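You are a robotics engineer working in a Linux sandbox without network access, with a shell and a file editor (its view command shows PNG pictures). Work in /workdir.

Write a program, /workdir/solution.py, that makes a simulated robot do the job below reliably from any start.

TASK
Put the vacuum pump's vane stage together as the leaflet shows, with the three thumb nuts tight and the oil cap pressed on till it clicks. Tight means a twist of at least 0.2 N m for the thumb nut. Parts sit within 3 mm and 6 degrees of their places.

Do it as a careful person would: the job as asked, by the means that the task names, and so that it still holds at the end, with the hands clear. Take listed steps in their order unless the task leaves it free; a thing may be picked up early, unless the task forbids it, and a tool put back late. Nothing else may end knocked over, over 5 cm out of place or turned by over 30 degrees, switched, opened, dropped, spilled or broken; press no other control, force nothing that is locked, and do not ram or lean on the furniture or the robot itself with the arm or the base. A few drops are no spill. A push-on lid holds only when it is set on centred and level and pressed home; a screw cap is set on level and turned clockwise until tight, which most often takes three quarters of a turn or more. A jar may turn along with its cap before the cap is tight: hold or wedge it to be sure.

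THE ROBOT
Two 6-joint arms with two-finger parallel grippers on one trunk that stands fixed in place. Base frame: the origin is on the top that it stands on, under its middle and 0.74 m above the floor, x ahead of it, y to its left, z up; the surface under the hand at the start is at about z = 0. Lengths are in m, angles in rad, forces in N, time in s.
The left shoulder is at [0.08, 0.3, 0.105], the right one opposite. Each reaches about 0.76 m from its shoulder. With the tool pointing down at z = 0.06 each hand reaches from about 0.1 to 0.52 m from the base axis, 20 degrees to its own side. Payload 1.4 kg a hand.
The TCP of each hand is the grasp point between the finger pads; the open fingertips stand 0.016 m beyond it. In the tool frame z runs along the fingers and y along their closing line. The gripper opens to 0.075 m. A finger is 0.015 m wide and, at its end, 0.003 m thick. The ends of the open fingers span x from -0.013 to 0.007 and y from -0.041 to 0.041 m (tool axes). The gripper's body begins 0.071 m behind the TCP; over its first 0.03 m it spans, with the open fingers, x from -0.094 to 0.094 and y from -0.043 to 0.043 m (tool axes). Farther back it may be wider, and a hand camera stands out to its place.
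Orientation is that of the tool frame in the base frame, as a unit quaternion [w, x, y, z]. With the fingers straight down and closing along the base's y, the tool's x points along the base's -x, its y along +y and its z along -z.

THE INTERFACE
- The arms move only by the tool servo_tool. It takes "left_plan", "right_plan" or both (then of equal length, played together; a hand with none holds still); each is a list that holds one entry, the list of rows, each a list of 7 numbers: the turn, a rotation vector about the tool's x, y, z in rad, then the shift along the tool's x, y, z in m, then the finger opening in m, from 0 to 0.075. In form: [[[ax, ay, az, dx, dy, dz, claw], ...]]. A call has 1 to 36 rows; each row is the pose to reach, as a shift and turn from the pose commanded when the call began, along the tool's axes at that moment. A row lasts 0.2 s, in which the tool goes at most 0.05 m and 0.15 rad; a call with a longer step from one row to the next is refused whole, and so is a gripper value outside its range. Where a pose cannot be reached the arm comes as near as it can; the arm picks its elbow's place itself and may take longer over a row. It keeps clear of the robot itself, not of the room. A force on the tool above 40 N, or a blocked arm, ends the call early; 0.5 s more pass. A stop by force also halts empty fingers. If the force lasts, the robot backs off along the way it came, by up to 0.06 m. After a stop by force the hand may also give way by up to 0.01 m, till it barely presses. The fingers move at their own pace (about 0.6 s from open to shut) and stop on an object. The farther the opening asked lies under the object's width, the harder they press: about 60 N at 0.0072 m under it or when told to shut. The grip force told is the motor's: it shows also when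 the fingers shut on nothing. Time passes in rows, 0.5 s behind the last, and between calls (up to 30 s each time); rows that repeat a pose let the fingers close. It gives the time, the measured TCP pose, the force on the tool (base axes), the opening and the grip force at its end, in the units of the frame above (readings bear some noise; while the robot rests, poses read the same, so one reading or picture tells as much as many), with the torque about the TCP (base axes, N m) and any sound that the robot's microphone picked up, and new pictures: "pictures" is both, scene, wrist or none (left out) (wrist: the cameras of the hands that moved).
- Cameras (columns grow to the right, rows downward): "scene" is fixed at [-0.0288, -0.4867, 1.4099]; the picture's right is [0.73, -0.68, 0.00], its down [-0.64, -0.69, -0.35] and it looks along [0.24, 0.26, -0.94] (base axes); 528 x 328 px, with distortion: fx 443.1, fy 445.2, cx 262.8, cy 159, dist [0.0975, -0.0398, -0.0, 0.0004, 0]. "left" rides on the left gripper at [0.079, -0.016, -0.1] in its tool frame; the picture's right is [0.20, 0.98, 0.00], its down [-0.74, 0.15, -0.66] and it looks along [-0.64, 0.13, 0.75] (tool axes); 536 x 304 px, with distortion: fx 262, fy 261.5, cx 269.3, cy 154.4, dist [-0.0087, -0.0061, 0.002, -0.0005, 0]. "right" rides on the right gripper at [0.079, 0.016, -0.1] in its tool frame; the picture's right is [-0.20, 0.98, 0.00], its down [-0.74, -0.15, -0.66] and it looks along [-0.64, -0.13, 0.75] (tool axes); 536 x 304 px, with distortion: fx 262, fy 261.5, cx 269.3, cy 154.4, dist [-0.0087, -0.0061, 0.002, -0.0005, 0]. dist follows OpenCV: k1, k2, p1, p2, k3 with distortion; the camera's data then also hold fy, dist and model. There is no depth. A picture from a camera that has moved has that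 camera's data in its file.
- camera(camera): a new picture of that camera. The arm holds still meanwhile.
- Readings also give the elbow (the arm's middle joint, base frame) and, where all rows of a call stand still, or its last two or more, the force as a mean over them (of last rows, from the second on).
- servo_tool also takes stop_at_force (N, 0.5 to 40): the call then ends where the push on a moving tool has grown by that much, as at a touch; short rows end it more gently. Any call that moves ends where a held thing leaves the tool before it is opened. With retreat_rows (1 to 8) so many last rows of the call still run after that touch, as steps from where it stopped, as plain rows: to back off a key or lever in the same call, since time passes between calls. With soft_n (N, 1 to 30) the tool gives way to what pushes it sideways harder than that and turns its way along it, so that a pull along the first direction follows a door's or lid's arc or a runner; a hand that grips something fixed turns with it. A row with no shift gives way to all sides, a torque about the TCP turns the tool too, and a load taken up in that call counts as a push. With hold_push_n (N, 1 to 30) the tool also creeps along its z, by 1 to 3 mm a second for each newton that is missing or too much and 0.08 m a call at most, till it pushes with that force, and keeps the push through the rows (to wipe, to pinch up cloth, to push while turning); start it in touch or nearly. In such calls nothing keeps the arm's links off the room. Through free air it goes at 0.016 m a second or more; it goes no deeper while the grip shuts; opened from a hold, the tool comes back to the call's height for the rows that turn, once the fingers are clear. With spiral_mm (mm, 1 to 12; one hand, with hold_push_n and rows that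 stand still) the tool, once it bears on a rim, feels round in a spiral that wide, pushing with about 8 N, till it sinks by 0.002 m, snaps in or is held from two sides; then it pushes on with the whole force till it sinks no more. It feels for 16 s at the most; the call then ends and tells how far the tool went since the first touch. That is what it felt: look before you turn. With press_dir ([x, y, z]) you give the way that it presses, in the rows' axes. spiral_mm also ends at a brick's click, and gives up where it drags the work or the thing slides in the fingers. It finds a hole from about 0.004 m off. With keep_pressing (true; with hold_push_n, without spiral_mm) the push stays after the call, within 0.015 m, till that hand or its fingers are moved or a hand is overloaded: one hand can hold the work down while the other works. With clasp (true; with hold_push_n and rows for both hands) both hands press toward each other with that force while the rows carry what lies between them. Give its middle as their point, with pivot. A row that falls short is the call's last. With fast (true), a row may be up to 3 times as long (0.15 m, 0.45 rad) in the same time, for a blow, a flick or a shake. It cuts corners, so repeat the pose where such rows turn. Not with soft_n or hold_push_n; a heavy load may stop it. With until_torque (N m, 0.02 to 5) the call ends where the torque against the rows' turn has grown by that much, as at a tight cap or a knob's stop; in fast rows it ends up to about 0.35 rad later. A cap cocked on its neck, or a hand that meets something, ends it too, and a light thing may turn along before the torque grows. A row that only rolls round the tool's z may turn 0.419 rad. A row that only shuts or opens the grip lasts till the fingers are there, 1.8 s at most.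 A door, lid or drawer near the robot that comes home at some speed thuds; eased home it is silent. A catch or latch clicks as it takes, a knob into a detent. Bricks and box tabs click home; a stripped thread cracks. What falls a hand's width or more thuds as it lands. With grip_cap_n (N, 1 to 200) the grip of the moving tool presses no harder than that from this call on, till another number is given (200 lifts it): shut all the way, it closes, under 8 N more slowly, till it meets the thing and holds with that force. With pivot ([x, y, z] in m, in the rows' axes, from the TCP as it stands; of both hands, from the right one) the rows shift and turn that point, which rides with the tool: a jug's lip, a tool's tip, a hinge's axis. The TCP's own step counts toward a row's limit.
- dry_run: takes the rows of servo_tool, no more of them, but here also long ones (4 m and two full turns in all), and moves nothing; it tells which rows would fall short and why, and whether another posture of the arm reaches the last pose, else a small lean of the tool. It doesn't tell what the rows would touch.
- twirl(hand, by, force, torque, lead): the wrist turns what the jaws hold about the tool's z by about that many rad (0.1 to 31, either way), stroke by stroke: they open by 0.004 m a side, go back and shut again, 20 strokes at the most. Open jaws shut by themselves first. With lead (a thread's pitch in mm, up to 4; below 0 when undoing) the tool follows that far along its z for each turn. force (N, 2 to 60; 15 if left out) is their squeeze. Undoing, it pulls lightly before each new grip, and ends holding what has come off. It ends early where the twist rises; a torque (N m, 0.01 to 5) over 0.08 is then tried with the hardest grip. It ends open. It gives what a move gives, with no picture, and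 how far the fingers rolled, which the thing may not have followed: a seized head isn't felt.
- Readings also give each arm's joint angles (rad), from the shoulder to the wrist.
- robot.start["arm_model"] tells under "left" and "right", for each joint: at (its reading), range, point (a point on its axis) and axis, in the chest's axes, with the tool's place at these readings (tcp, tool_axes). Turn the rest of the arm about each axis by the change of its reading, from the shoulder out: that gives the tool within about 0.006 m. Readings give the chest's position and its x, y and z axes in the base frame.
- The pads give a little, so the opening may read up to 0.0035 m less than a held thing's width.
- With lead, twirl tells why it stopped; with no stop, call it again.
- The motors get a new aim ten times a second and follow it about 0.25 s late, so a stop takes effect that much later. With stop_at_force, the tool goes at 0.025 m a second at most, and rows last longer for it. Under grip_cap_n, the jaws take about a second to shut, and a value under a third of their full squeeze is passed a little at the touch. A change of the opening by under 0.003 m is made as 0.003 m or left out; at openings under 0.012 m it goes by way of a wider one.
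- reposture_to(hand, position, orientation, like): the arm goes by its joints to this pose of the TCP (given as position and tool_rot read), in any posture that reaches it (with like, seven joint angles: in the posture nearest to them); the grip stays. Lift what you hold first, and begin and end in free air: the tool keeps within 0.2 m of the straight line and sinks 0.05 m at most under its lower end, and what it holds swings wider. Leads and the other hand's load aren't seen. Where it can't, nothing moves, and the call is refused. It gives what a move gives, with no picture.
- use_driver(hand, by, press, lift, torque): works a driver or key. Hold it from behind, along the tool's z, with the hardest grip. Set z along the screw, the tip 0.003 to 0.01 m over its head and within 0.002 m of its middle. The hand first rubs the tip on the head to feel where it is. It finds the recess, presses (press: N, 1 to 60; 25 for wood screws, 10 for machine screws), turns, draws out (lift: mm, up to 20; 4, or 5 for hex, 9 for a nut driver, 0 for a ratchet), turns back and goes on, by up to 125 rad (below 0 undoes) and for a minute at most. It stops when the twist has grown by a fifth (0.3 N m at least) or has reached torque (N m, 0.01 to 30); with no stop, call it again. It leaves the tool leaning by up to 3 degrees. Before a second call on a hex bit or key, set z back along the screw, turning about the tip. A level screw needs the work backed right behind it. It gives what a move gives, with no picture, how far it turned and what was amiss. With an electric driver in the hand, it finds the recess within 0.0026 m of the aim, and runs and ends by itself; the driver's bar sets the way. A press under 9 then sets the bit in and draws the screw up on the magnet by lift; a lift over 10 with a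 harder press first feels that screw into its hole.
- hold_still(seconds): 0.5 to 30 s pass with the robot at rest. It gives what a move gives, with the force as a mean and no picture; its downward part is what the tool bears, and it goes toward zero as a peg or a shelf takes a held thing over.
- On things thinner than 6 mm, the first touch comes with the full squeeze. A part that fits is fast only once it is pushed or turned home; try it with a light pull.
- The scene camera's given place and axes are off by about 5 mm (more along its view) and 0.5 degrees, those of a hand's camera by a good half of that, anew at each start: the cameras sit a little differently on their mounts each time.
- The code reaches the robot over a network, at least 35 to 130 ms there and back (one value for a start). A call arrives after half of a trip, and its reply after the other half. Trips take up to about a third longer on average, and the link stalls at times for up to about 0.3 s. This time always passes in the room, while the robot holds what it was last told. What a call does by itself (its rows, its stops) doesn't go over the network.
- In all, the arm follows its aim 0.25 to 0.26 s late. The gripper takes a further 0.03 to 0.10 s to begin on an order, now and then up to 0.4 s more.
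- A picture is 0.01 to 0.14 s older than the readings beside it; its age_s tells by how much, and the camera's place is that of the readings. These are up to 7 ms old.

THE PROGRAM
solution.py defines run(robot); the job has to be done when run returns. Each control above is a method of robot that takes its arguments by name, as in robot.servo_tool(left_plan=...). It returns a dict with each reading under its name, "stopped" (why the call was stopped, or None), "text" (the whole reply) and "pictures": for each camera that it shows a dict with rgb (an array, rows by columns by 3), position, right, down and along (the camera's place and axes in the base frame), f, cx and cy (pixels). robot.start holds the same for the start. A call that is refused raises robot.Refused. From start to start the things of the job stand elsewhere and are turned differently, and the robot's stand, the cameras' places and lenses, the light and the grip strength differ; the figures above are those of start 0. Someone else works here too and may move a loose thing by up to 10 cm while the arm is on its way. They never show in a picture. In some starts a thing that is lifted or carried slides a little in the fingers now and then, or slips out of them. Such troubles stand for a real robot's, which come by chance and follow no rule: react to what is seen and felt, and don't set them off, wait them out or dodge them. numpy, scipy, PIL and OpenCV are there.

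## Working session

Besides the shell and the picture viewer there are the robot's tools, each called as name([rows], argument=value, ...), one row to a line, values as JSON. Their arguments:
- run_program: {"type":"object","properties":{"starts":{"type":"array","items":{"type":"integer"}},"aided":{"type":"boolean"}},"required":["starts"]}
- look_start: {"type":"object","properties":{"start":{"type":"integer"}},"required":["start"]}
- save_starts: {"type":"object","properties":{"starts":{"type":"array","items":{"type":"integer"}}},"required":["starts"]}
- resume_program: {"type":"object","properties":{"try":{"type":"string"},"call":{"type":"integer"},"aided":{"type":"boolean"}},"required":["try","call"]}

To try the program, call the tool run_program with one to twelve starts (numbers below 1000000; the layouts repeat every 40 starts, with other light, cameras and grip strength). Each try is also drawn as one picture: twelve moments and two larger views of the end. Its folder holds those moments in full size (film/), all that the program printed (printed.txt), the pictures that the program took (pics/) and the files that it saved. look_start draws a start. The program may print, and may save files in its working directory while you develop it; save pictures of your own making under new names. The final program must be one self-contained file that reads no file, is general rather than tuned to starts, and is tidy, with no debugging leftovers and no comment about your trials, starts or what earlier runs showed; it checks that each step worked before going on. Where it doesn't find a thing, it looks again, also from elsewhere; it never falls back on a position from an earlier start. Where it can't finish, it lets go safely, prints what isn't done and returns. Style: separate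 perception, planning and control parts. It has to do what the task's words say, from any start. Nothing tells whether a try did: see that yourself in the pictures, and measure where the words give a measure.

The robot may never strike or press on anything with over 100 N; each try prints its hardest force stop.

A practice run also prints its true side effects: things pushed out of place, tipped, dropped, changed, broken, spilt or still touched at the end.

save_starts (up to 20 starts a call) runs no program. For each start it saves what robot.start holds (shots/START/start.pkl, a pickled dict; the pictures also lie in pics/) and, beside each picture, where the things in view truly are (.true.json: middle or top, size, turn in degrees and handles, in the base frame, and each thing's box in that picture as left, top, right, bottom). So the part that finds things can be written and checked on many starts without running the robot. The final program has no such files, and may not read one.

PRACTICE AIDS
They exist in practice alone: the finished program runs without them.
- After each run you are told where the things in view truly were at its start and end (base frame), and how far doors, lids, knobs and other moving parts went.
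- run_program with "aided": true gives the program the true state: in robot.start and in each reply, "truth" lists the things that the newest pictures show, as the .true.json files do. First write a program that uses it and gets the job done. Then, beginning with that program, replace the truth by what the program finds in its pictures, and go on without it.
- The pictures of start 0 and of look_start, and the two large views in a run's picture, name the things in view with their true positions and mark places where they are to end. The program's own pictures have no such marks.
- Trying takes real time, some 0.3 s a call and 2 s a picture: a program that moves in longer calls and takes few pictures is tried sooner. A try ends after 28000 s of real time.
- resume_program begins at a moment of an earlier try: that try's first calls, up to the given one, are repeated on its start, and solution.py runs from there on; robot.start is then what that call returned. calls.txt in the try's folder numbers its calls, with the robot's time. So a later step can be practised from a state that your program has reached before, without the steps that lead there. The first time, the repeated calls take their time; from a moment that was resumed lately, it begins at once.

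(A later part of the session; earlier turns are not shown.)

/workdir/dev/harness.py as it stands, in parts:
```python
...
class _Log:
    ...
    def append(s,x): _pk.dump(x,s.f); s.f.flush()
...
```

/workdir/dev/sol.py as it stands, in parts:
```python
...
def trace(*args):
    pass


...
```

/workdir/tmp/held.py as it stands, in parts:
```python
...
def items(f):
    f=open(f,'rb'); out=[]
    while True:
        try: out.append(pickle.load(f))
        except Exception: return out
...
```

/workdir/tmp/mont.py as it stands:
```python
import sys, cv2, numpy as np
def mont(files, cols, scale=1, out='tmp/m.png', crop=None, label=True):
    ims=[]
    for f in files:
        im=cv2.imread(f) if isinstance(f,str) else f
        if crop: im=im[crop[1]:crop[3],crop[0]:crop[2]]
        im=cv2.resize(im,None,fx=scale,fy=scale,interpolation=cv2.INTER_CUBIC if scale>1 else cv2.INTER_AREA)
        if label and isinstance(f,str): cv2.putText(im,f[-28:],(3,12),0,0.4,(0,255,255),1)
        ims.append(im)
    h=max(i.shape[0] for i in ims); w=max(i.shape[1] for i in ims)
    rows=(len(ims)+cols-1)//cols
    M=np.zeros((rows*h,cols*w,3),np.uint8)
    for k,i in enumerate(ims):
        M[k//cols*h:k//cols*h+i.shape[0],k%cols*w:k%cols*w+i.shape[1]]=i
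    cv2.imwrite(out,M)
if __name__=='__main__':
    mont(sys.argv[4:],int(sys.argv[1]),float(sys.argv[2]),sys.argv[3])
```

View /workdir/tmp/a.png

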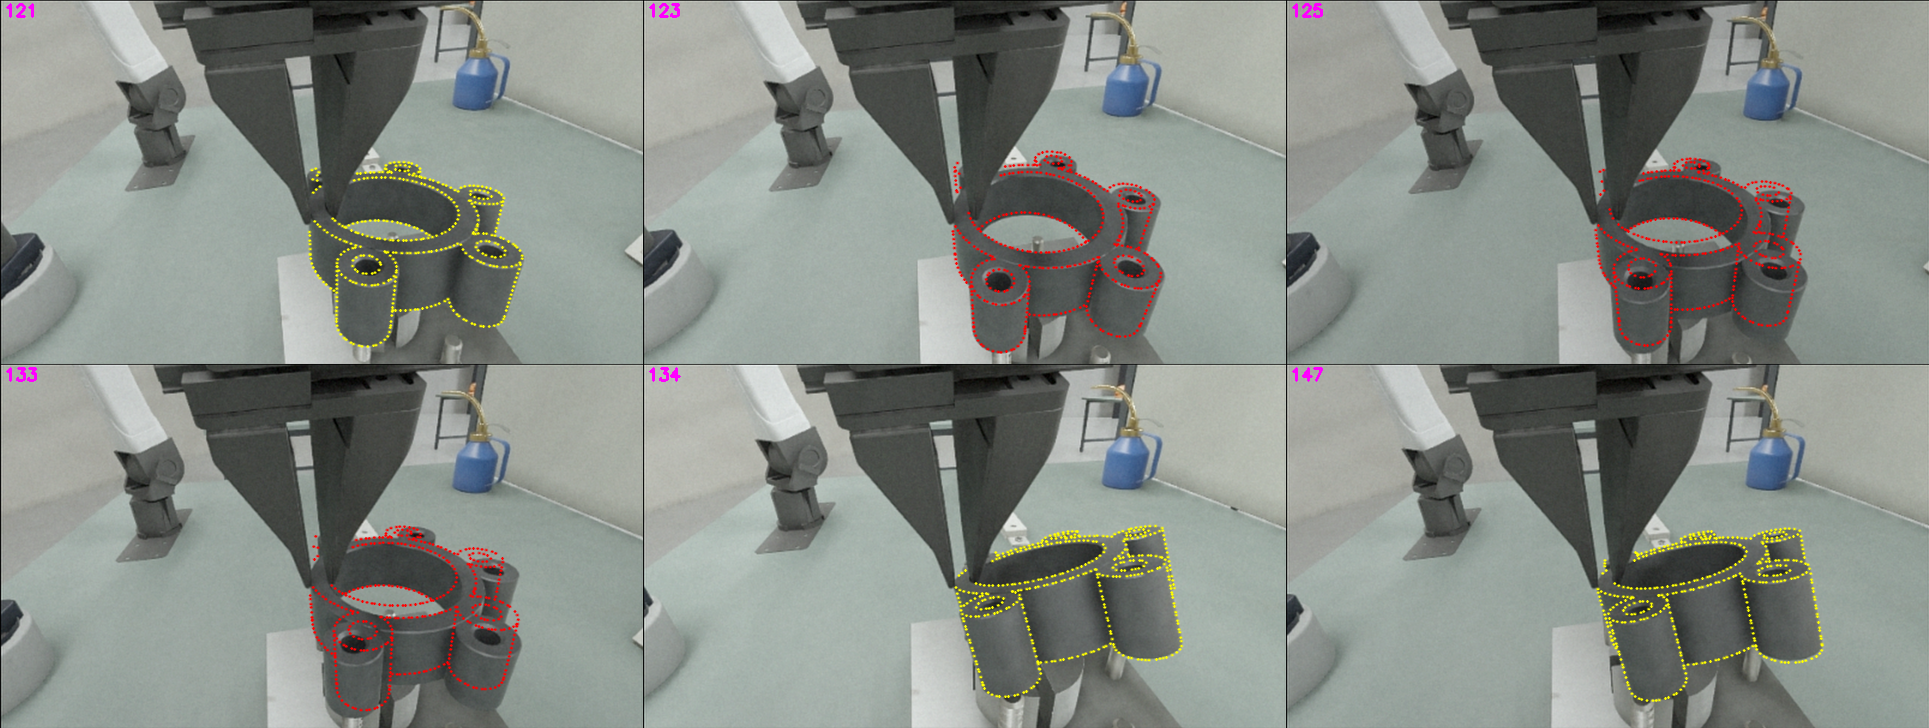

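```bash
cd /workdir && dev/tr 39:46 102 119 v | grep -v reposture | cut -c1-150; python dev/view.py 39:46 103 104 108 110 111 116 117 118 -c 4 -z 0 -s 2.2 -W 450 -H 400
```

```text
[102]   servo_tool right rows 5 t 274.3 gap 0.0065 F [-0.4, 0.7, -0.5] M [-0.02, -0.04, 0.01]  
[102]      see pump base sup 0.88 len  901 chi   5.9 [-0.   0.3  0.1 -1.   0.3 -0.7]
[102]      see dowel pin sup 0.75 len   98 chi   0.0 [-0.1  0.1  0.1 -0.  -0.1 -0.2]
[102]      see oil cap   sup 0.58 len  206 chi  10.9 [ 0.  -0.   0.   0.6  0.7 -0. ]
[102] at 22 [ 0.  -0.2 -0. ] [ 0.1  0.3 21.8]
[103]   servo_tool right rows 6 t 276.3 gap 0.0065 F [-1.3, -3.0, 1.6] M [-0.05, -0.02, 0.02]  
[103]      see pump base sup 0.86 len  974 chi   7.2 [-0.1  0.2  0.  -0.7  0.4 -0.8]
[103]      see dowel pin sup 0.75 len   96 chi   0.1 [ 0.2 -0.   0.   0.   0.1 -0.1]
[103]      see oil cap   sup 0.60 len  218 chi   8.9 [ 0.   0.   0.   0.4  0.7 -0.1]
[103] at 5 [ 0.8  0.  -0. ] [-0.5  0.3 10.9]
[104]   servo_tool right rows 2 t 294.1 gap 0.0065 F [-1.5, -11.4, 10.9] M [-0.05, 0.04, 0.07]  {'the right tool went since the first touch': [-0.0011
[104]      see pump base sup 0.85 len 1026 chi  33.7 [-0.6  0.2  0.1 -1.2  0.5 -2.2]
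[104]      see dowel pin sup 0.73 len  100 chi 256.4 [ 1.3 -0.1  0.4 -0.4 -1.7 -1.7]
[104]      see oil cap   sup 0.58 len  216 chi   4.3 [ 0.   0.   0.   0.5  0.5 -0.1]
[104] spiral [ 5.4  0.1 -0. ] [-2.1  8.7  6.4]
[106]   servo_tool right rows 5 t 296.7 gap 0.0065 F [0.4, 0.4, 0.8] M [0.13, 0.03, 0.07]  
[106]      see pump base sup 0.86 len 1001 chi  20.3 [ 0.1  0.1 -0.2  1.  -1.2  1.1]
[106]      see dowel pin sup 0.75 len   98 chi   3.6 [-0.4  0.2  0.2  0.   0.  -0.4]
[106]      see oil cap   sup 0.57 len  222 chi   4.5 [ 0.   0.   0.   0.3  0.5 -0.1]
[106] at 0 [ 2.9  0.3 -0. ] [-2.   7.7  6.1]
[107]   servo_tool right rows 9 t 299.3 gap 0.0065 F [0.2, 0.0, 21.6] M [0.26, 0.05, 0.06]  
[108]   servo_tool right rows 4 t 300.7 gap 0.0065 F [1.4, -0.8, 2.7] M [0.06, 0.07, 0.03]  
[108]      see pump base sup 0.85 len  996 chi   2.3 [ 0.1  0.2  0.1 -0.8  0.1 -0.3]
[108]      see dowel pin sup 0.75 len   98 chi   1.9 [-0.5  0.2  0.2 -0.  -0.2 -0.4]
[108]      see oil cap   sup 0.57 len  222 chi   5.8 [ 0.   0.   0.   0.3  0.6 -0.1]
[108] pressed [ 3.2  0.3 -0. ] [-2.1  7.7  5.7]
[109]   servo_tool right rows 3 t 302.1 gap 0.0136 F [0.7, 0.2, 0.0] M [0.0, -0.02, -0.01]  
[110]   servo_tool right rows 7 t 304.0 gap 0.0136 F [0.3, 0.2, 0.4] M [-0.02, -0.02, -0.02]  
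[110]      see pump base sup 0.88 len  894 chi   5.9 [ 0.   0.2 -0.   0.3 -0.4  0.2]
[110]      see dowel pin sup 0.80 len   90 chi   0.3 [ 0.1 -0.  -0.  -0.   0.3  0.3]
[110]      see oil cap   sup 0.59 len  192 chi   3.3 [ 0.  -0.   0.   0.3  0.4 -0.1]
[110] left None [0. 0. 0.] [ 0.  -0.   5.7]
[111]   servo_tool right rows 8 t 306.6 gap 0.0747 F [-0.6, -0.4, -0.4] M [0.01, 0.01, -0.02]  
[111]      see pump base sup 0.86 len  722 chi   3.6 [-0.1  0.3 -0.1  0.1 -0.4 -1.1]
[111]      see end cover sup 0.79 len  254 chi   0.8 [-0.   0.   0.2 -0.5 -0.1  0.1]
[111]      see dowel pin sup 0.46 len   62 chi   6.5 [ 0.4 -1.7  0.  -1.1 -0.4 -0.2]
[113]   servo_tool right rows 21 t 312.4 gap 0.0 F [-0.1, -0.2, 0.4] M [0.01, 0.01, 0.0]  
[113]      see pump base sup 0.84 len 1272 chi   3.1 [ 0.2  0.   0.1 -0.2  1.6  1. ]
[113]      see stator ri sup 0.72 len  558 chi  11.7 [ 0.  -0.1 -0.2  0.7  0.4 -0.1]
[113]      see dowel pin sup 0.51 len  102 chi  54.2 [ 0.1  0.7  0.   1.2 -1.5 -2.6]
[113]      see thumb nut sup 0.81 len   56 chi   0.3 [-0.   0.  -0.  -0.1 -0.4  0. ]
[113]      see dowel pin sup 0.80 len   86 chi   0.4 [ 0.1  0.  -0.  -0.1  0.  -0.1]
[113] at grip [-0.06 -0.3  -0.83  1.99  1.18 24.25]
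[115]   servo_tool right rows 7 t 315.4 gap 0.0 F [1.0, 0.2, -1.0] M [0.0, 0.01, 0.04]  
[115]      see pump base sup 0.84 len 1432 chi   3.0 [ 0.1  0.  -0.1 -0.3  0.2  0.4]
[115]      see stator ri sup 0.69 len  488 chi   3.8 [ 0.  -0.  -0.2  0.4  0.1 -0.1]
[115]      see dowel pin sup 0.48 len   90 chi  50.4 [-0.1  0.3  0.   1.  -1.8 -2.1]
[115]      see thumb nut sup 0.85 len  126 chi   0.3 [-0.   0.  -0.  -0.1 -0.  -0. ]
[115]      see dowel pin sup 0.77 len  100 chi   1.5 [-0.1  0.3 -0.  -0.3 -0.1 -0.1]
[115] at grip [ 0.   -0.    0.05 -0.21  0.04 -1.31]
[116]   servo_tool right rows 5 t 317.2 gap 0.0 F [-1.2, -1.1, 0.6] M [-0.01, 0.0, -0.05]  
[117]   servo_tool right rows 9 t 319.6 gap 0.0 F [1.5, 1.3, 18.0] M [-0.07, 0.05, -0.05]  
[118]   servo_tool right rows 3 t 320.7 gap 0.0 F [-0.3, 0.0, 1.9] M [0.0, 0.05, 0.0]  
[118]      see pump base sup 0.79 len 1731 chi   7.1 [ 0.1 -0.1 -0.3  0.4 -0.2  0.1]
[118]      see stator ri sup 0.77 len  250 chi   5.6 [ 0.  -0.   0.4  0.3 -0.1 -0. ]
[118]      see thumb nut sup 0.76 len  322 chi   0.3 [ 0.  -0.1  0.   0.2 -0.  -0.2]
[118]      see dowel pin sup 0.73 len  110 chi   0.4 [-0.1  0.1  0.  -0.1 -0.1 -0.1]
[118] tamped -20.1156179768211
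[119]   servo_tool right rows 7 t 322.9 gap 0.0 F [0.1, 0.2, -0.8] M [-0.01, 0.0, 0.0]  
[119]      see pump base sup 0.84 len 1490 chi   2.2 [ 0.  -0.1 -0.1  0.5 -0.   0.4]
[119]      see stator ri sup 0.71 len  432 chi   7.4 [ 0.1 -0.  -0.1  0.4  0.3 -0.3]
[119]      see dowel pin sup 0.43 len  110 chi  13.6 [ 1.9 -0.7  0.  -0.5 -1.5  1.8]
[119]      see thumb nut sup 0.79 len  252 chi   0.3 [-0.  -0.  -0.  -0.1 -0.1  0.1]
[119]      see dowel pin sup 0.82 len   94 chi   0.3 [-0.   0.  -0.  -0.1 -0.1  0. ]
[119] DONE dowel pin
[119] CHECKPOINTTraceback (most recent call last):
  File "/workdir/dev/view.py", line 40, in <module>
    mont([show(LOG,EV,n,a.s,w,h,None if a.z is None else a.z*MM,not a.n,n0) for n in a.ns],a.c,1,'/workdir/tmp/a.png')
          ~~~~^^^^^^^^^^^^^^^^^^^^^^^^^^^^^^^^^^^^^^^^^^^^^^^^^^^^^^^^^^^^^
  File "/workdir/dev/view.py", line 24, in show
    p,hand=picof(LOG,n-n0); pic=Picture(p,48); c=np.array([268,152.])
           ~~~~~^^^^^^^^^^
  File "/workdir/dev/view.py", line 20, in picof
    off=getattr(LOG,'off',0); P=LOG[n][2]['pictures']; h=[k for k in P if k!='scene'][0]; return P[h],h
                                                         ~~~~~~~~~~~~~~~~~~~~~~~~~~~~^^^
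IndexError: list index out of range
```

View /workdir/tmp/a.png

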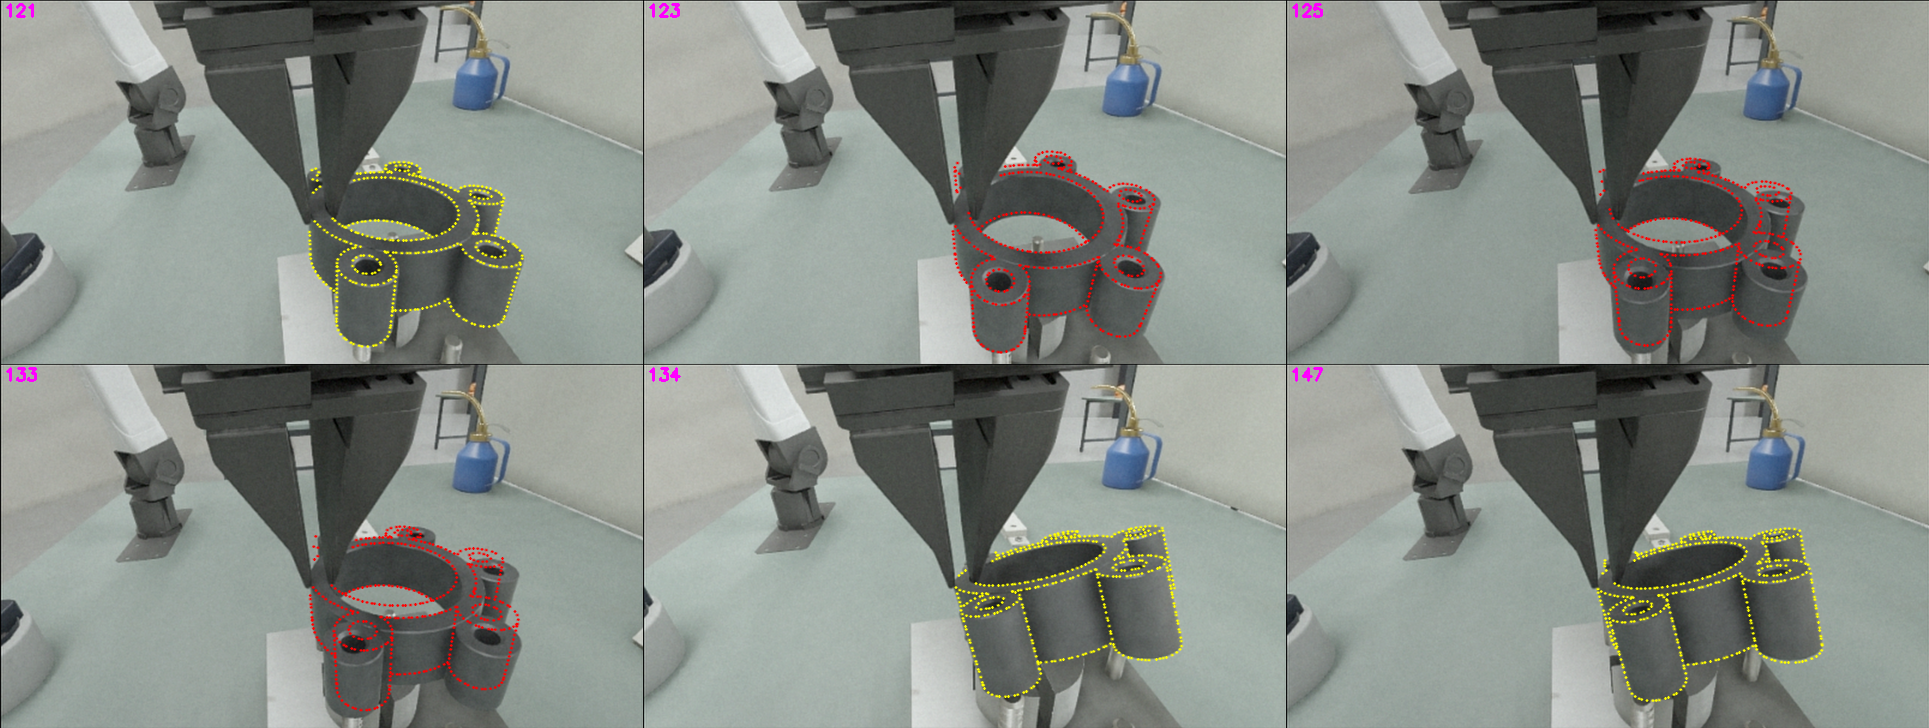

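```bash
cd /workdir && python dev/view.py 39:46 103 104 108 110 113 115 118 119 -c 4 -z 0 -s 2.2 -W 450 -H 400
```

```text
(no output)
```

View /workdir/tmp/a.png

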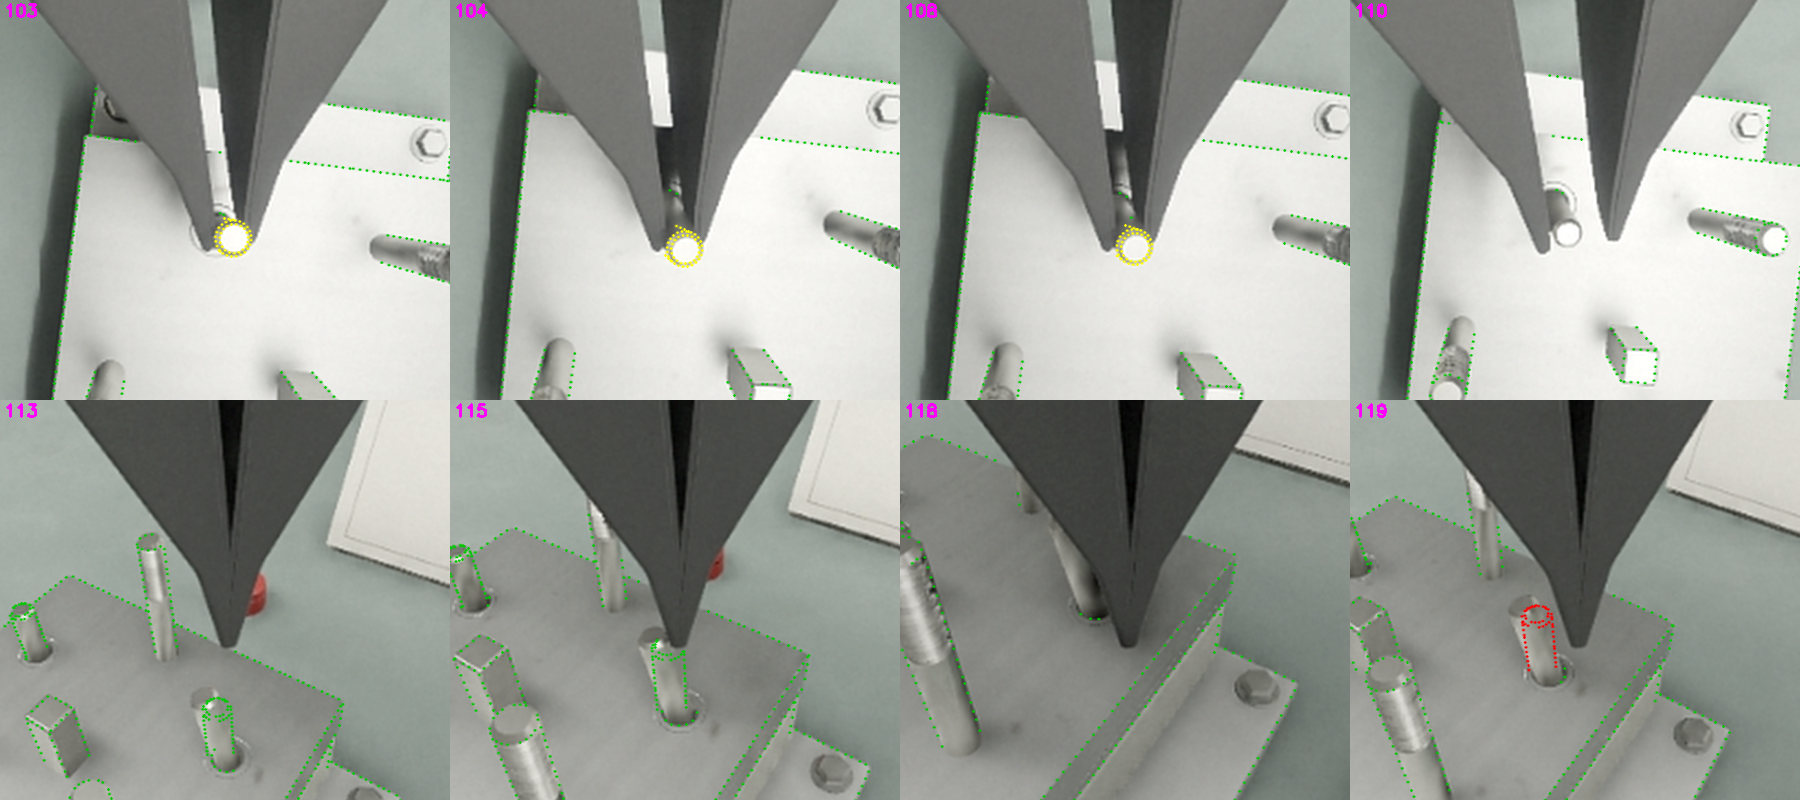

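```bash
cd /workdir && cat > tmp/sp.py <<'EOF'
import glob,re,collections,numpy as np
R=collections.defaultdict(list)
num=lambda s:[float(x) for x in re.findall(r'-?\d+\.?\d*',s)]
for f in sorted(glob.glob('/workdir/runs/0[3-9]*/trace.txt')):
    prev=None
    for l in open(f):
        m=re.match(r'\[(\d+)\] grip (.*?) (left|right) yaw (\S+) pitch (\S+) (\S+)',l)
        if m: name=m[2]; rel=int(m[6]); used=0
        if re.match(r'\[\d+\] at -?\d',l): prev=num(l)[2:]
        if re.match(r'\[\d+\] spiral',l):
            v=num(l)[1:]; R[name,abs(rel)>=40].append((prev[5],np.hypot(*prev[3:5]),v[5],np.hypot(*v[3:5]),np.hypot(*v[:2]),rel,f.split('/')[-2][1:]+':'+l.split()[0]))
for k,v in sorted(R.items()):
    a=np.array([x[:5] for x in v]); print(k,len(v),'z before',np.quantile(a[:,0],[.1,.5,.9]).round(1),'z after',np.quantile(a[:,2],[.1,.5,.9]).round(1),'lateral after',np.quantile(a[:,3],[.5,.9,1]).round(1),'tilt',np.quantile(a[:,4],[.5,.9,1]).round(1))
for x in R['dowel pin',True]: print('  ',np.round(x[:6],1).tolist(),x[6])
EOF
python tmp/sp.py; echo; dev/tr 39:64 | grep -v "servo_tool\|reposture\|at grip" | sed -n '28,50p' | cut -c1-150; echo; dev/tr 39:43 | grep -v "servo_tool\|reposture\|at grip\|dry " | tail -48 | head -34| cut -c1-150
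```

```text
('dowel pin', False) 72 z before [ 8.6  9.6 10.3] z after [1.6 3.8 5. ] lateral after [0.7 1.2 2.2] tilt [1.3 2.2 3. ]
('dowel pin', True) 28 z before [ 9.1 10.6 48.9] z after [ 3.6  6.  48.6] lateral after [ 4.4  9.4 13.4] tilt [6.4 8.4 8.7]
('oil cap', False) 51 z before [5.6 7.7 7.9] z after [-1.2  8.1  8.3] lateral after [1.4 3.1 6.7] tilt [4.1 4.4 8.7]
('oil cap', True) 10 z before [7.4 8.  8.6] z after [1.  7.6 8.1] lateral after [5.3 8.1 8.2] tilt [5.5 6.8 7. ]
('rotor', True) 1 z before [21.8 21.8 21.8] z after [0.1 0.1 0.1] lateral after [1.1 1.1 1.1] tilt [1.4 1.4 1.4]
('stator ring', False) 1 z before [65.6 65.6 65.6] z after [48.8 48.8 48.8] lateral after [16.8 16.8 16.8] tilt [4.2 4.2 4.2]
('thumb nut', False) 23 z before [12.7 14.  14.8] z after [ 5.3  5.8 11.8] lateral after [2.3 3.6 3.8] tilt [1.7 3.5 7.3]
('thumb nut', True) 3 z before [11.3 11.9 14.8] z after [7.5 8.7 8.9] lateral after [2.8 3.2 3.3] tilt [3.2 5.4 5.9]
('vane', False) 3 z before [26.7 26.7 28.2] z after [15.4 26.8 27.2] lateral after [1.8 2.3 2.4] tilt [1.3 1.9 2. ]
('vane', True) 2 z before [26.  26.1 26.2] z after [14.2 16.4 18.5] lateral after [2.9 3.  3. ] tilt [5.9 9.  9.8]
   [9.5, 0.7, 4.2, 2.8, 8.5, -45.0] 32_start1:[116]
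   [53.4, 11.3, 53.0, 10.4, 6.8, -40.0] 32_start35:[176]
   [50.5, 13.2, 50.0, 13.4, 7.3, -40.0] 32_start35:[189]
   [48.2, 14.4, 45.3, 12.5, 5.7, -40.0] 32_start35:[202]
   [50.5, 7.3, 50.9, 7.9, 6.5, -40.0] 32_start36:[76]
   [47.8, 8.7, 48.0, 9.0, 7.0, -40.0] 32_start36:[89]
   [43.0, 6.2, 43.2, 6.5, 5.1, -40.0] 32_start36:[102]
   [40.1, 7.5, 40.0, 7.6, 4.9, -40.0] 32_start36:[115]
   [10.3, 0.4, 6.6, 2.2, 8.6, -45.0] 32_start36:[208]
   [11.4, 0.7, 3.1, 4.2, 7.8, -45.0] 32_start38:[82]
   [10.0, 1.7, 4.6, 5.1, 8.4, 50.0] 33_start12:[141]
   [11.1, 0.2, 7.9, 3.1, 7.1, -45.0] 33_start26:[104]
   [10.9, 0.2, 5.3, 4.4, 8.7, -45.0] 33_start31:[123]
   [8.5, 0.3, 2.5, 4.3, 7.1, -45.0] 33_start35:[128]
   [10.3, 2.1, 7.9, 5.6, 6.1, 60.0] 33_start36:[123]
   [9.7, 0.7, 3.7, 3.8, 5.8, 60.0] 33_start5:[84]
   [10.2, 1.5, 5.6, 2.9, 4.2, 60.0] 33_start7:[154]
   [8.2, 0.6, 3.4, 3.2, 6.4, -45.0] 35_start14:[112]
   [11.1, 0.7, 7.3, 3.0, 5.0, -40.0] 35_start18:[95]
   [10.4, 1.2, 6.3, 4.0, 6.3, 60.0] 35_start2:[100]
   [9.0, 0.5, 4.0, 2.8, 7.3, -45.0] 35_start20:[91]
   [9.7, 0.4, 5.1, 3.7, 7.0, -45.0] 35_start3:[161]
   [9.2, 1.8, 4.8, 4.9, 4.6, 60.0] 35_start37:[105]
   [11.2, 0.6, 6.9, 2.9, 6.0, -45.0] 39_start40:[87]
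   [10.0, 1.2, 5.6, 3.8, 6.5, 60.0] 39_start43:[67]
   [9.9, 1.2, 4.5, 5.3, 4.8, 60.0] 39_start44:[75]
   [10.9, 0.6, 6.4, 8.9, 5.4, -40.0] 39_start46:[104]
   [11.4, 0.6, 5.7, 5.7, 3.2, -45.0] 39_start52:[88]

[36]   dry every row is in reach
[36] grip dowel pin left yaw -77 pitch 30 30 8 aside 0.0 open 24 room 9 0.03
[40] gap 6.6 8.0
[41] in hand [-0.8  -0.42 -1.29 -0.11  0.04 -0.69]
[41] FORCED DROP dowel pin 5 [403.66  78.58 109.78]
[43]   camera right rows 0 t None gap None F None M None  {'taken': ''}
[43] TRUTH [([0.39, 0.086, 0.032], 89, -159.0)]
[43] TROUBLE it slipped out of the fingers
[48] found dowel pin 0.84 68 [393.9  77.5  32. ] [-0.35  0.94  0.01] -159
[50] phantom
[67] found dowel pin 0.83 56 [361.6 -38.2  12.2] [0.   1.   0.03] -180
[69] phantom
[73] found dowel pin 0.78 46 [394.4  79.1  31.3] [-0.26  0.97 -0.04] -165
[77] found dowel pin 0.92 38 [ 359.8 -170.1   11. ] [-0.03 -1.   -0.03] -2
[77] phantom
[83] found dowel pin 0.84 34 [384.  222.2  21.5] [-0.01 -0.01  1.  ] -2
[91] found dowel pin 0.8 36 [375.7 181.   30.7] [-0.   -0.01  1.  ] 0
[99] found dowel pin 0.99 72 [ 7.6 -7.   3.9] [-0.1   0.99  0.  ] -174
[101] found dowel pin 0.76 102 [-1.9 -8.5  3.9] [-0.02 -1.    0.  ] -1
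[103] phantom
[106] TROUBLE there is no free way for the arm
[109] TROUBLE there is no free way for the arm
[111] TROUBLE there is no free way for the arm

[148] at 21 [-0.4 -0.2 -0.1] [-0.  -1.  20.7]
[149] at 15 [0.  0.2 0.2] [ 0.3 -0.6 15.8]
[151] left None [0. 0. 0.] [0. 0. 4.]
[151] DONE vane
[151] CHECKPOINT
[152] grip vane right yaw 1 pitch 0 0 6 aside 0.0 open 22 room 9 0.03
[158] gap 4.8999999999999995 5.6
[159] in hand [ 0.03 -0.52  1.4  -0.54 -0.01  0.41]
[160] presented [ 0.2 -0.2  1. ] [-2.6  1.8 42.1]
[162] at 32 [-0.  -0.1  0.2] [-0.2  0.8 31.7]
[163] at 32 [ 0.  -0.1  0.9] [-0.3  0.4 31.8]
[164] at 21 [ 0. -0.  0.] [-0.6  0.3 21.3]
[165] at 15 [ 0.1 -0.2  0.3] [ 0.3  0.2 15.1]
[167] left True [ 0.2 -0.7 -0.2] [-0.3 -0.2  3.6]
[167] DONE vane
[167] CHECKPOINT
[170] fish out vane right [ 228. -360.   19.] [-17.95  -5.5  -88.24   2.     4.37  19.92]
[175] TROUBLE the fingers missed it
[180] fish out vane right [ 229. -360.   19.] [ -10.05    5.35 -119.33    2.7     0.53   20.63]
[185] TROUBLE the fingers missed it
[188] MOVED vane
[188] TROUBLE it is not where it seemed to be
[192] found vane 0.87 110 [ 230.3 -360.9   19.5] [-1.   -0.06  0.01] 5
[196] fish out vane right [ 231. -360.   21.] [-18.82  -4.01 -98.14   2.73   3.95  15.26]
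[202] TROUBLE there is no way to grip it
[204] TROUBLE there is no way to grip it
[205] TROUBLE there is no way to grip it
[205] TROUBLE there is no way to grip it
[205] TROUBLE there is no way to grip it
[205] TROUBLE there is no way to grip it
[205] TROUBLE there is no way to grip it
[205] TROUBLE there is no way to grip it
[205] TROUBLE there is no way to grip it
[205] Traceback (most recent call last):
```

```bash
cd /workdir && dev/tr 39:43 168 186 | grep -v reposture | cut -c1-130; python dev/view.py 39:43 171 173 174 181 183 184 -c 3 -z 0 -s 2.2 -W 450 -H 360; grep -c "spiral" runs/036*/trace.txt; for s in 41 45 47; do dev/tr 36:$s | grep -v "servo_tool\|reposture\|at grip\|dry " | sed -n '/grip oil cap/,$p' | cut -c1-70 | tr '\n' '|' | sed 's/  */ /g' | cut -c1-700; echo; done
```

```text
[170]   dry every row is in reach
[170] fish out vane right [ 228. -360.   19.] [-17.95  -5.5  -88.24   2.     4.37  19.92]
[171] at grip [-0.37 -0.55  0.2   1.96  2.5  12.02]
[173] at grip [-0.52  0.11 -0.08 -0.44  0.22 -0.44]
[173] at grip [-0.52  0.11 -0.08  3.43  2.43 13.88]
[174] at grip [-0.14 -0.36  0.02 -0.27 -0.12 -0.17]
[175] TROUBLE the fingers missed it
[180]   dry every row is in reach
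[180] fish out vane right [ 229. -360.   19.] [ -10.05    5.35 -119.33    2.7     0.53   20.63]
[181] at grip [ 0.1  -0.4   0.16  1.39  2.05 14.72]
[183] at grip [ 0.07 -0.02  0.23 -0.12  0.49 -1.59]
[183] at grip [ 0.07 -0.02  0.23  1.17  2.57 13.21]
[184] at grip [ 0.03 -0.03 -0.42  0.29 -1.65 -0.2 ]
[185] TROUBLE the fingers missed it
runs/036_start41/trace.txt:4
runs/036_start45/trace.txt:5
runs/036_start47/trace.txt:4
runs/036_start54/trace.txt:4
runs/036_start58/trace.txt:2
runs/036_start63/trace.txt:2
runs/036_start65/trace.txt:5
runs/036_start67/trace.txt:4
runs/036_start72/trace.txt:5
runs/036_start74/trace.txt:5
[506] grip oil cap right yaw 60 pitch 10 10 22 aside 0.0 open 38 room |[510] gap 20.6 22.0|[511] in hand [ 0.32 0.24 1.37 -0.63 -0.13 1.63]|[512] presented [-0.1 0. 0. ] [-1. 0.1 24.6]|[514] at 12 [-0. 0.1 0. ] [-0.1 -0.5 11. ]|[515] at 1 [-0. -0.5 -0. ] [ 0.5 -0.4 5.6]|[516] spiral [-0.1 -1.1 0. ] [ 1.9 -1.3 -1.1]|[519] pressed [-0.2 -0.9 0. ] [ 1.8 -1.5 -2.3]|[521] left True [ 0.4 0.5 -0. ] [ 0.1 -0.2 -0.9]|[521] DONE oil cap|[521] CHECKPOINT|[523] camera right rows 0 t None gap None F None M None {'taken': '|

[602] grip oil cap left yaw -120 pitch 20 20 22 aside 0.0 open 38 room|[608] gap 20.9 22.0|[609] in hand [-0.83 -0.4 -2.1 -1.06 0.08 -0.19]|[610] presented [ 0.6 -0.2 -0. ] [-3. -0.6 26.1]|[612] at 12 [-0.1 -0.1 0. ] [-0.3 -1.2 10.3]|[613] at 12 [-0.4 -0.4 0. ] [-0. -1.1 12.6]|[614] at 12 [ 0. -0.3 -0. ] [-1. 0.8 12.3]|[615] at 12 [-0.3 -0.6 0. ] [ 0.4 -0.4 12.6]|[616] at 1 [-0.5 -0.2 0. ] [0.8 0.5 6.5]|[617] spiral [-2.4 -1.3 0. ] [ 2.3 -3.1 -1.1]|[620] pressed [-2.2 -1.1 0. ] [ 2.1 -3.2 -2.3]|[622] left True [ 0.5 0.5 -0. ] [ 0.2 -0.4 -0.5]|[622] DONE oil cap|[622] CHECKPOINT|[624] camera right rows 0 t None gap None F None M None {'taken': '|

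[529] grip oil cap right yaw -30 pitch 10 10 22 aside 0.0 open 38 room|[533] gap 20.7 22.0|[534] in hand [ 0.24 0.82 1.23 -1.02 -0.08 2.22]|[535] presented [-0.4 -0.3 0. ] [-0.8 -1.3 23.1]|[537] at 12 [-0. 0. 0.] [ 0.5 -0.6 11.7]|[538] at 12 [ 0.3 0.2 -0. ] [ 0.2 0.2 11.7]|[539] at 1 [ 0.4 -0.7 -0. ] [ 1.9 -0.2 4.3]|[540] spiral [ 0.6 -2.6 -0. ] [ 2.3 0.2 -1. ]|[543] pressed [ 0.4 -2.4 -0. ] [ 2.5 -0.1 -1.9]|[545] left True [-0.6 -2.2 -0. ] [-0.3 0.2 -0.2]|[545] DONE oil cap|[545] CHECKPOINT|[547] camera right rows 0 t None gap None F None M None {'taken': '|
```

View /workdir/tmp/a.png

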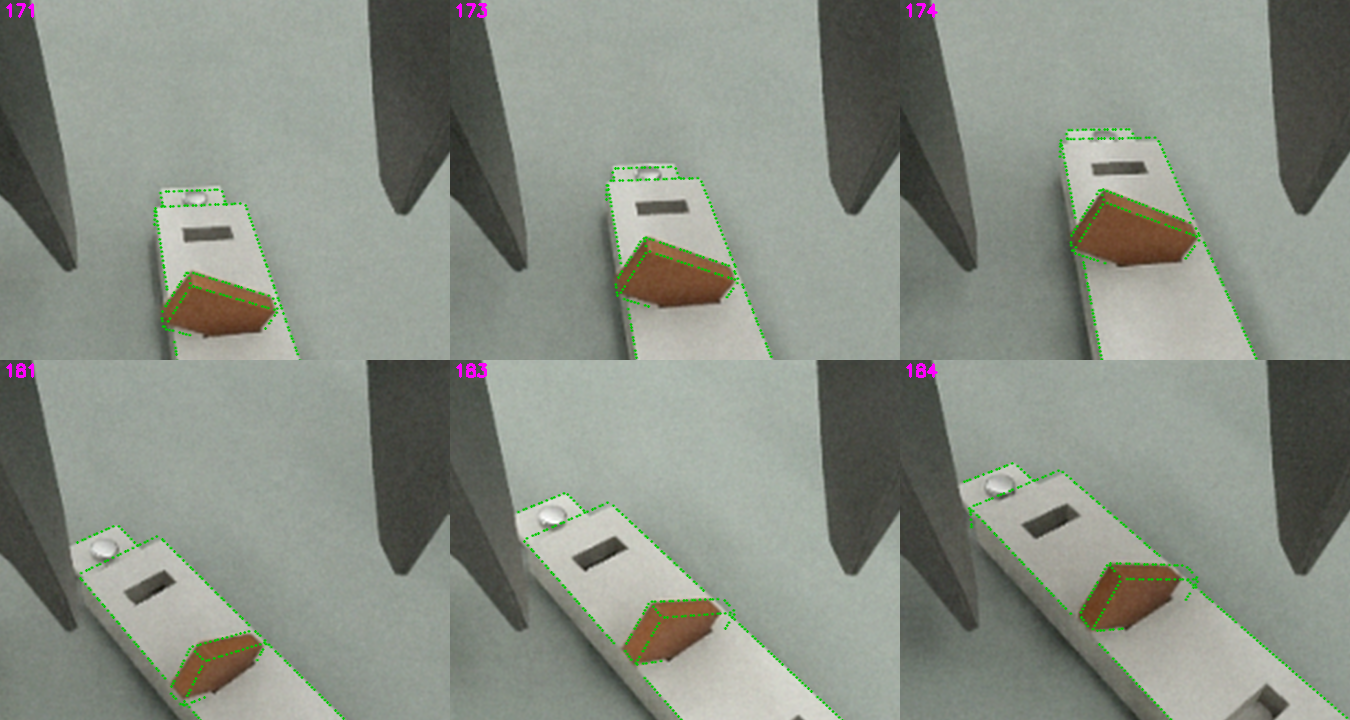

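```bash
cd /workdir && dev/tr 39:64 44 51 v | grep -v reposture | cut -c1-130; dev/tr 39:64 72 76 v | grep -v reposture | cut -c1-130; dev/tr 39:64 98 112 | cut -c1-190 | head -24; python dev/view.py 39:64 48 50 73 75 99 101 -c 3 -s 1.1
```

```text
[44]   servo_tool left rows 7 t 106.0 gap 0.0 F [-0.8, 0.0, -0.9] M [-0.01, -0.02, 0.01]  
[45]   servo_tool left rows 7 t 108.0 gap 0.0 F [-1.6, 0.5, -0.8] M [0.02, -0.03, 0.01]  
[46]   servo_tool left rows 22 t 113.2 gap 0.0 F [-1.1, -0.4, -0.4] M [-0.03, 0.01, -0.01]  
[46]      see stator ri sup 0.77 len  992 chi   3.3 [ 0.3  0.3 -0.1 -0.3  0.8 -2.2]
[48]   servo_tool left rows 20 t 119.2 gap 0.0 F [1.0, 0.2, 0.0] M [0.01, -0.02, 0.03]  
[48]      see pump base sup 0.87 len  899 chi   1.8 [-0.1 -0.  -0.1 -0.4 -0.   1.1]
[48]      see stator ri sup 0.74 len 1062 chi   1.1 [ 0.  -0.1  0.1 -0.2  0.2  0.1]
[48]      see pin rack  sup 0.97 len  202 chi   1.1 [ 0.  -0.   0.1  0.  -0.1 -0.1]
[48]      see dowel pin sup 0.84 len  100 chi   0.6 [-0.5  0.  -0.   0.1 -0.2 -0.1]
[48] found dowel pin 0.84 68 [393.9  77.5  32. ] [-0.35  0.94  0.01] -159
[50]   servo_tool left rows 21 t 125.5 gap 0.075 F [-0.2, -0.7, -0.3] M [0.02, 0.0, -0.02]  
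[50]      see pump base sup 0.98 len  282 chi   1.4 [ 0.1  0.1 -0.1 -1.1  0.3  0. ]
[50]      see stator ri sup 0.75 len 1264 chi   2.3 [ 0.1 -0.1 -0.1  0.3  0.1  0.7]
[50]      see pin rack  sup 0.98 len  136 chi   2.0 [ 0.  -0.  -0.1 -0.1 -0.2 -0.1]
[50] phantom
[73]   servo_tool right rows 35 t 195.8 gap 0.0 F [-0.4, 0.2, 0.6] M [0.0, 0.02, 0.02]  
[73]      see pump base sup 0.84 len  500 chi   8.1 [-0.1  0.4  0.  -2.6  1.9 -1.2]
[73]      see stator ri sup 0.72 len  744 chi   0.6 [-0.   0.  -0.1  0.  -0.1 -0.8]
[73]      see pin rack  sup 0.92 len  214 chi   1.3 [ 0.2 -0.1 -0.  -0.1 -0.   0.9]
[73]      see rotor     sup 0.87 len  222 chi   2.4 [-0.   0.   0.2 -0.5 -0.4  0.3]
[73]      see thumb nut sup 0.85 len   82 chi   2.6 [-0.  -0.   0.   0.4 -0.9  0.1]
[73]      see thumb nut sup 0.83 len  110 chi   3.0 [-0.  -0.   0.   0.3 -1.   0.3]
[73]      see thumb nut sup 0.77 len  110 chi   1.7 [ 0.   0.  -0.  -0.4  0.1 -0.3]
[73] found dowel pin 0.78 46 [394.4  79.1  31.3] [-0.26  0.97 -0.04] -165
[75]   servo_tool right rows 17 t 201.3 gap 0.0 F [0.8, -0.1, 1.1] M [-0.02, -0.03, -0.01]  
[99] found dowel pin 0.99 72 [ 7.6 -7.   3.9] [-0.1   0.99  0.  ] -174
[101] found dowel pin 0.76 102 [-1.9 -8.5  3.9] [-0.02 -1.    0.  ] -1
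[103] phantom
[106] TROUBLE there is no free way for the arm
[109] TROUBLE there is no free way for the arm
[111] TROUBLE there is no free way for the arm
[112] TROUBLE there is no free way for the arm
[112] TROUBLE there is no free way for the arm
[112] TROUBLE there is no free way for the arm
[112] TROUBLE there is no free way for the arm
[112] TROUBLE there is no free way for the arm
[112] TROUBLE there is no free way for the arm
[112] TROUBLE there is no free way for the arm
[112] TROUBLE there is no free way for the arm
[112] Traceback (most recent call last):
  File "solution.py", line 2371, in dev_run
    job.complete(seat); job.log.append(seat); say('DONE',seat.kind.name);  checkpoint(job)
    ~~~~~~~~~~~~^^^^^^
  File "solution.py", line 2383, in complete
    n=seat.kind.name; _count[n]=_count.get(n,0)+1; _armed[0]=_count[n] in DROPS.get(n,()); _complete(self,seat)
                                                                                           ~~~~~~~~~^^^^^^^^^^^
  File "solution.py", line 1861, in complete
    self.persist(seat.kind.name, step, seat)
    ~~~~~~~~~~~~^^^^^^^^^^^^^^^^^^^^^^^^^^^^Traceback (most recent call last):
  File "/workdir/dev/view.py", line 40, in <module>
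    mont([show(LOG,EV,n,a.s,w,h,None if a.z is None else a.z*MM,not a.n,n0) for n in a.ns],a.c,1,'/workdir/tmp/a.png')
          ~~~~^^^^^^^^^^^^^^^^^^^^^^^^^^^^^^^^^^^^^^^^^^^^^^^^^^^^^^^^^^^^^
  File "/workdir/dev/view.py", line 24, in show
    p,hand=picof(LOG,n-n0); pic=Picture(p,48); c=np.array([268,152.])
           ~~~~~^^^^^^^^^^
  File "/workdir/dev/view.py", line 20, in picof
    off=getattr(LOG,'off',0); P=LOG[n][2]['pictures']; h=[k for k in P if k!='scene'][0]; return P[h],h
                                                         ~~~~~~~~~~~~~~~~~~~~~~~~~~~~^^^
IndexError: list index out of range
```

View /workdir/tmp/a.png

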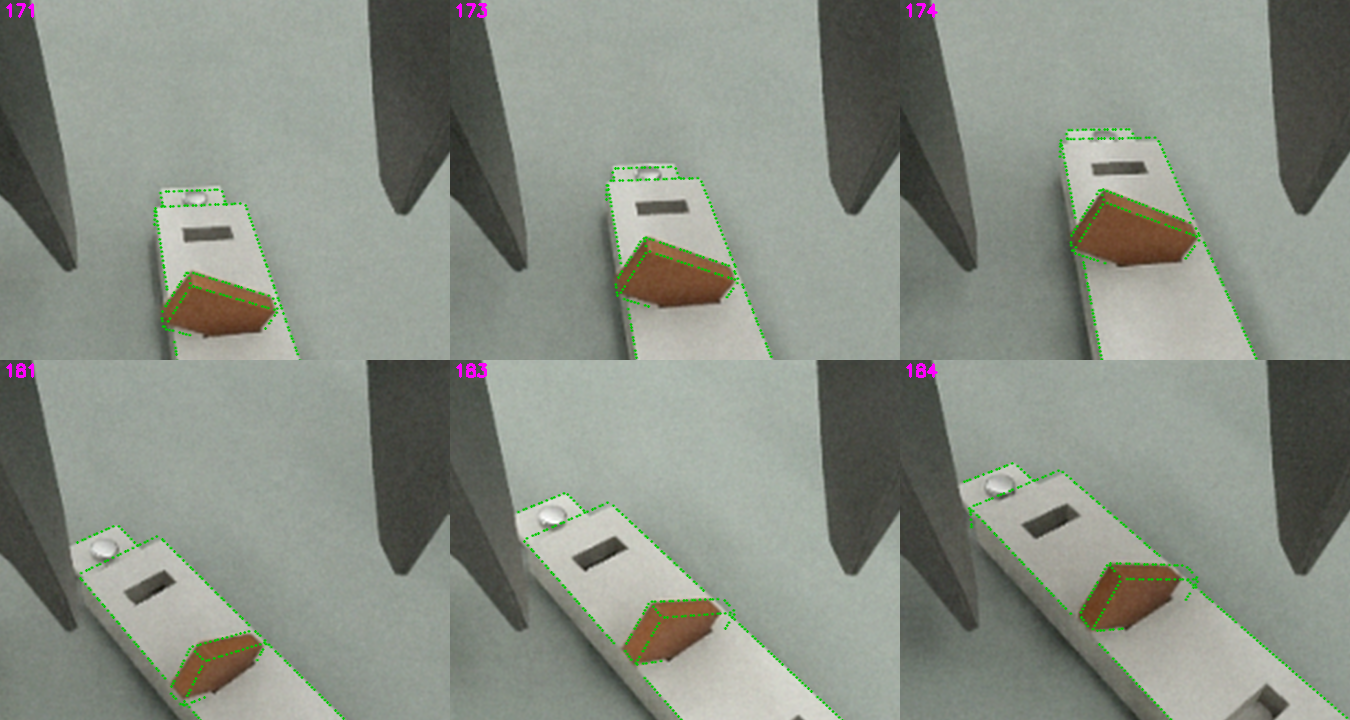

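```bash
cd /workdir && sed -i 's/for n in a.ns\],a.c,1/for n in a.ns if isinstance(LOG[n-n0][2],dict) and set(LOG[n-n0][2].get("pictures") or ())-{"scene"}],a.c,1/' dev/view.py && python dev/view.py 39:64 48 50 73 75 76 77 99 101 -c 3 -s 1.1
```

```text
(no output)
```

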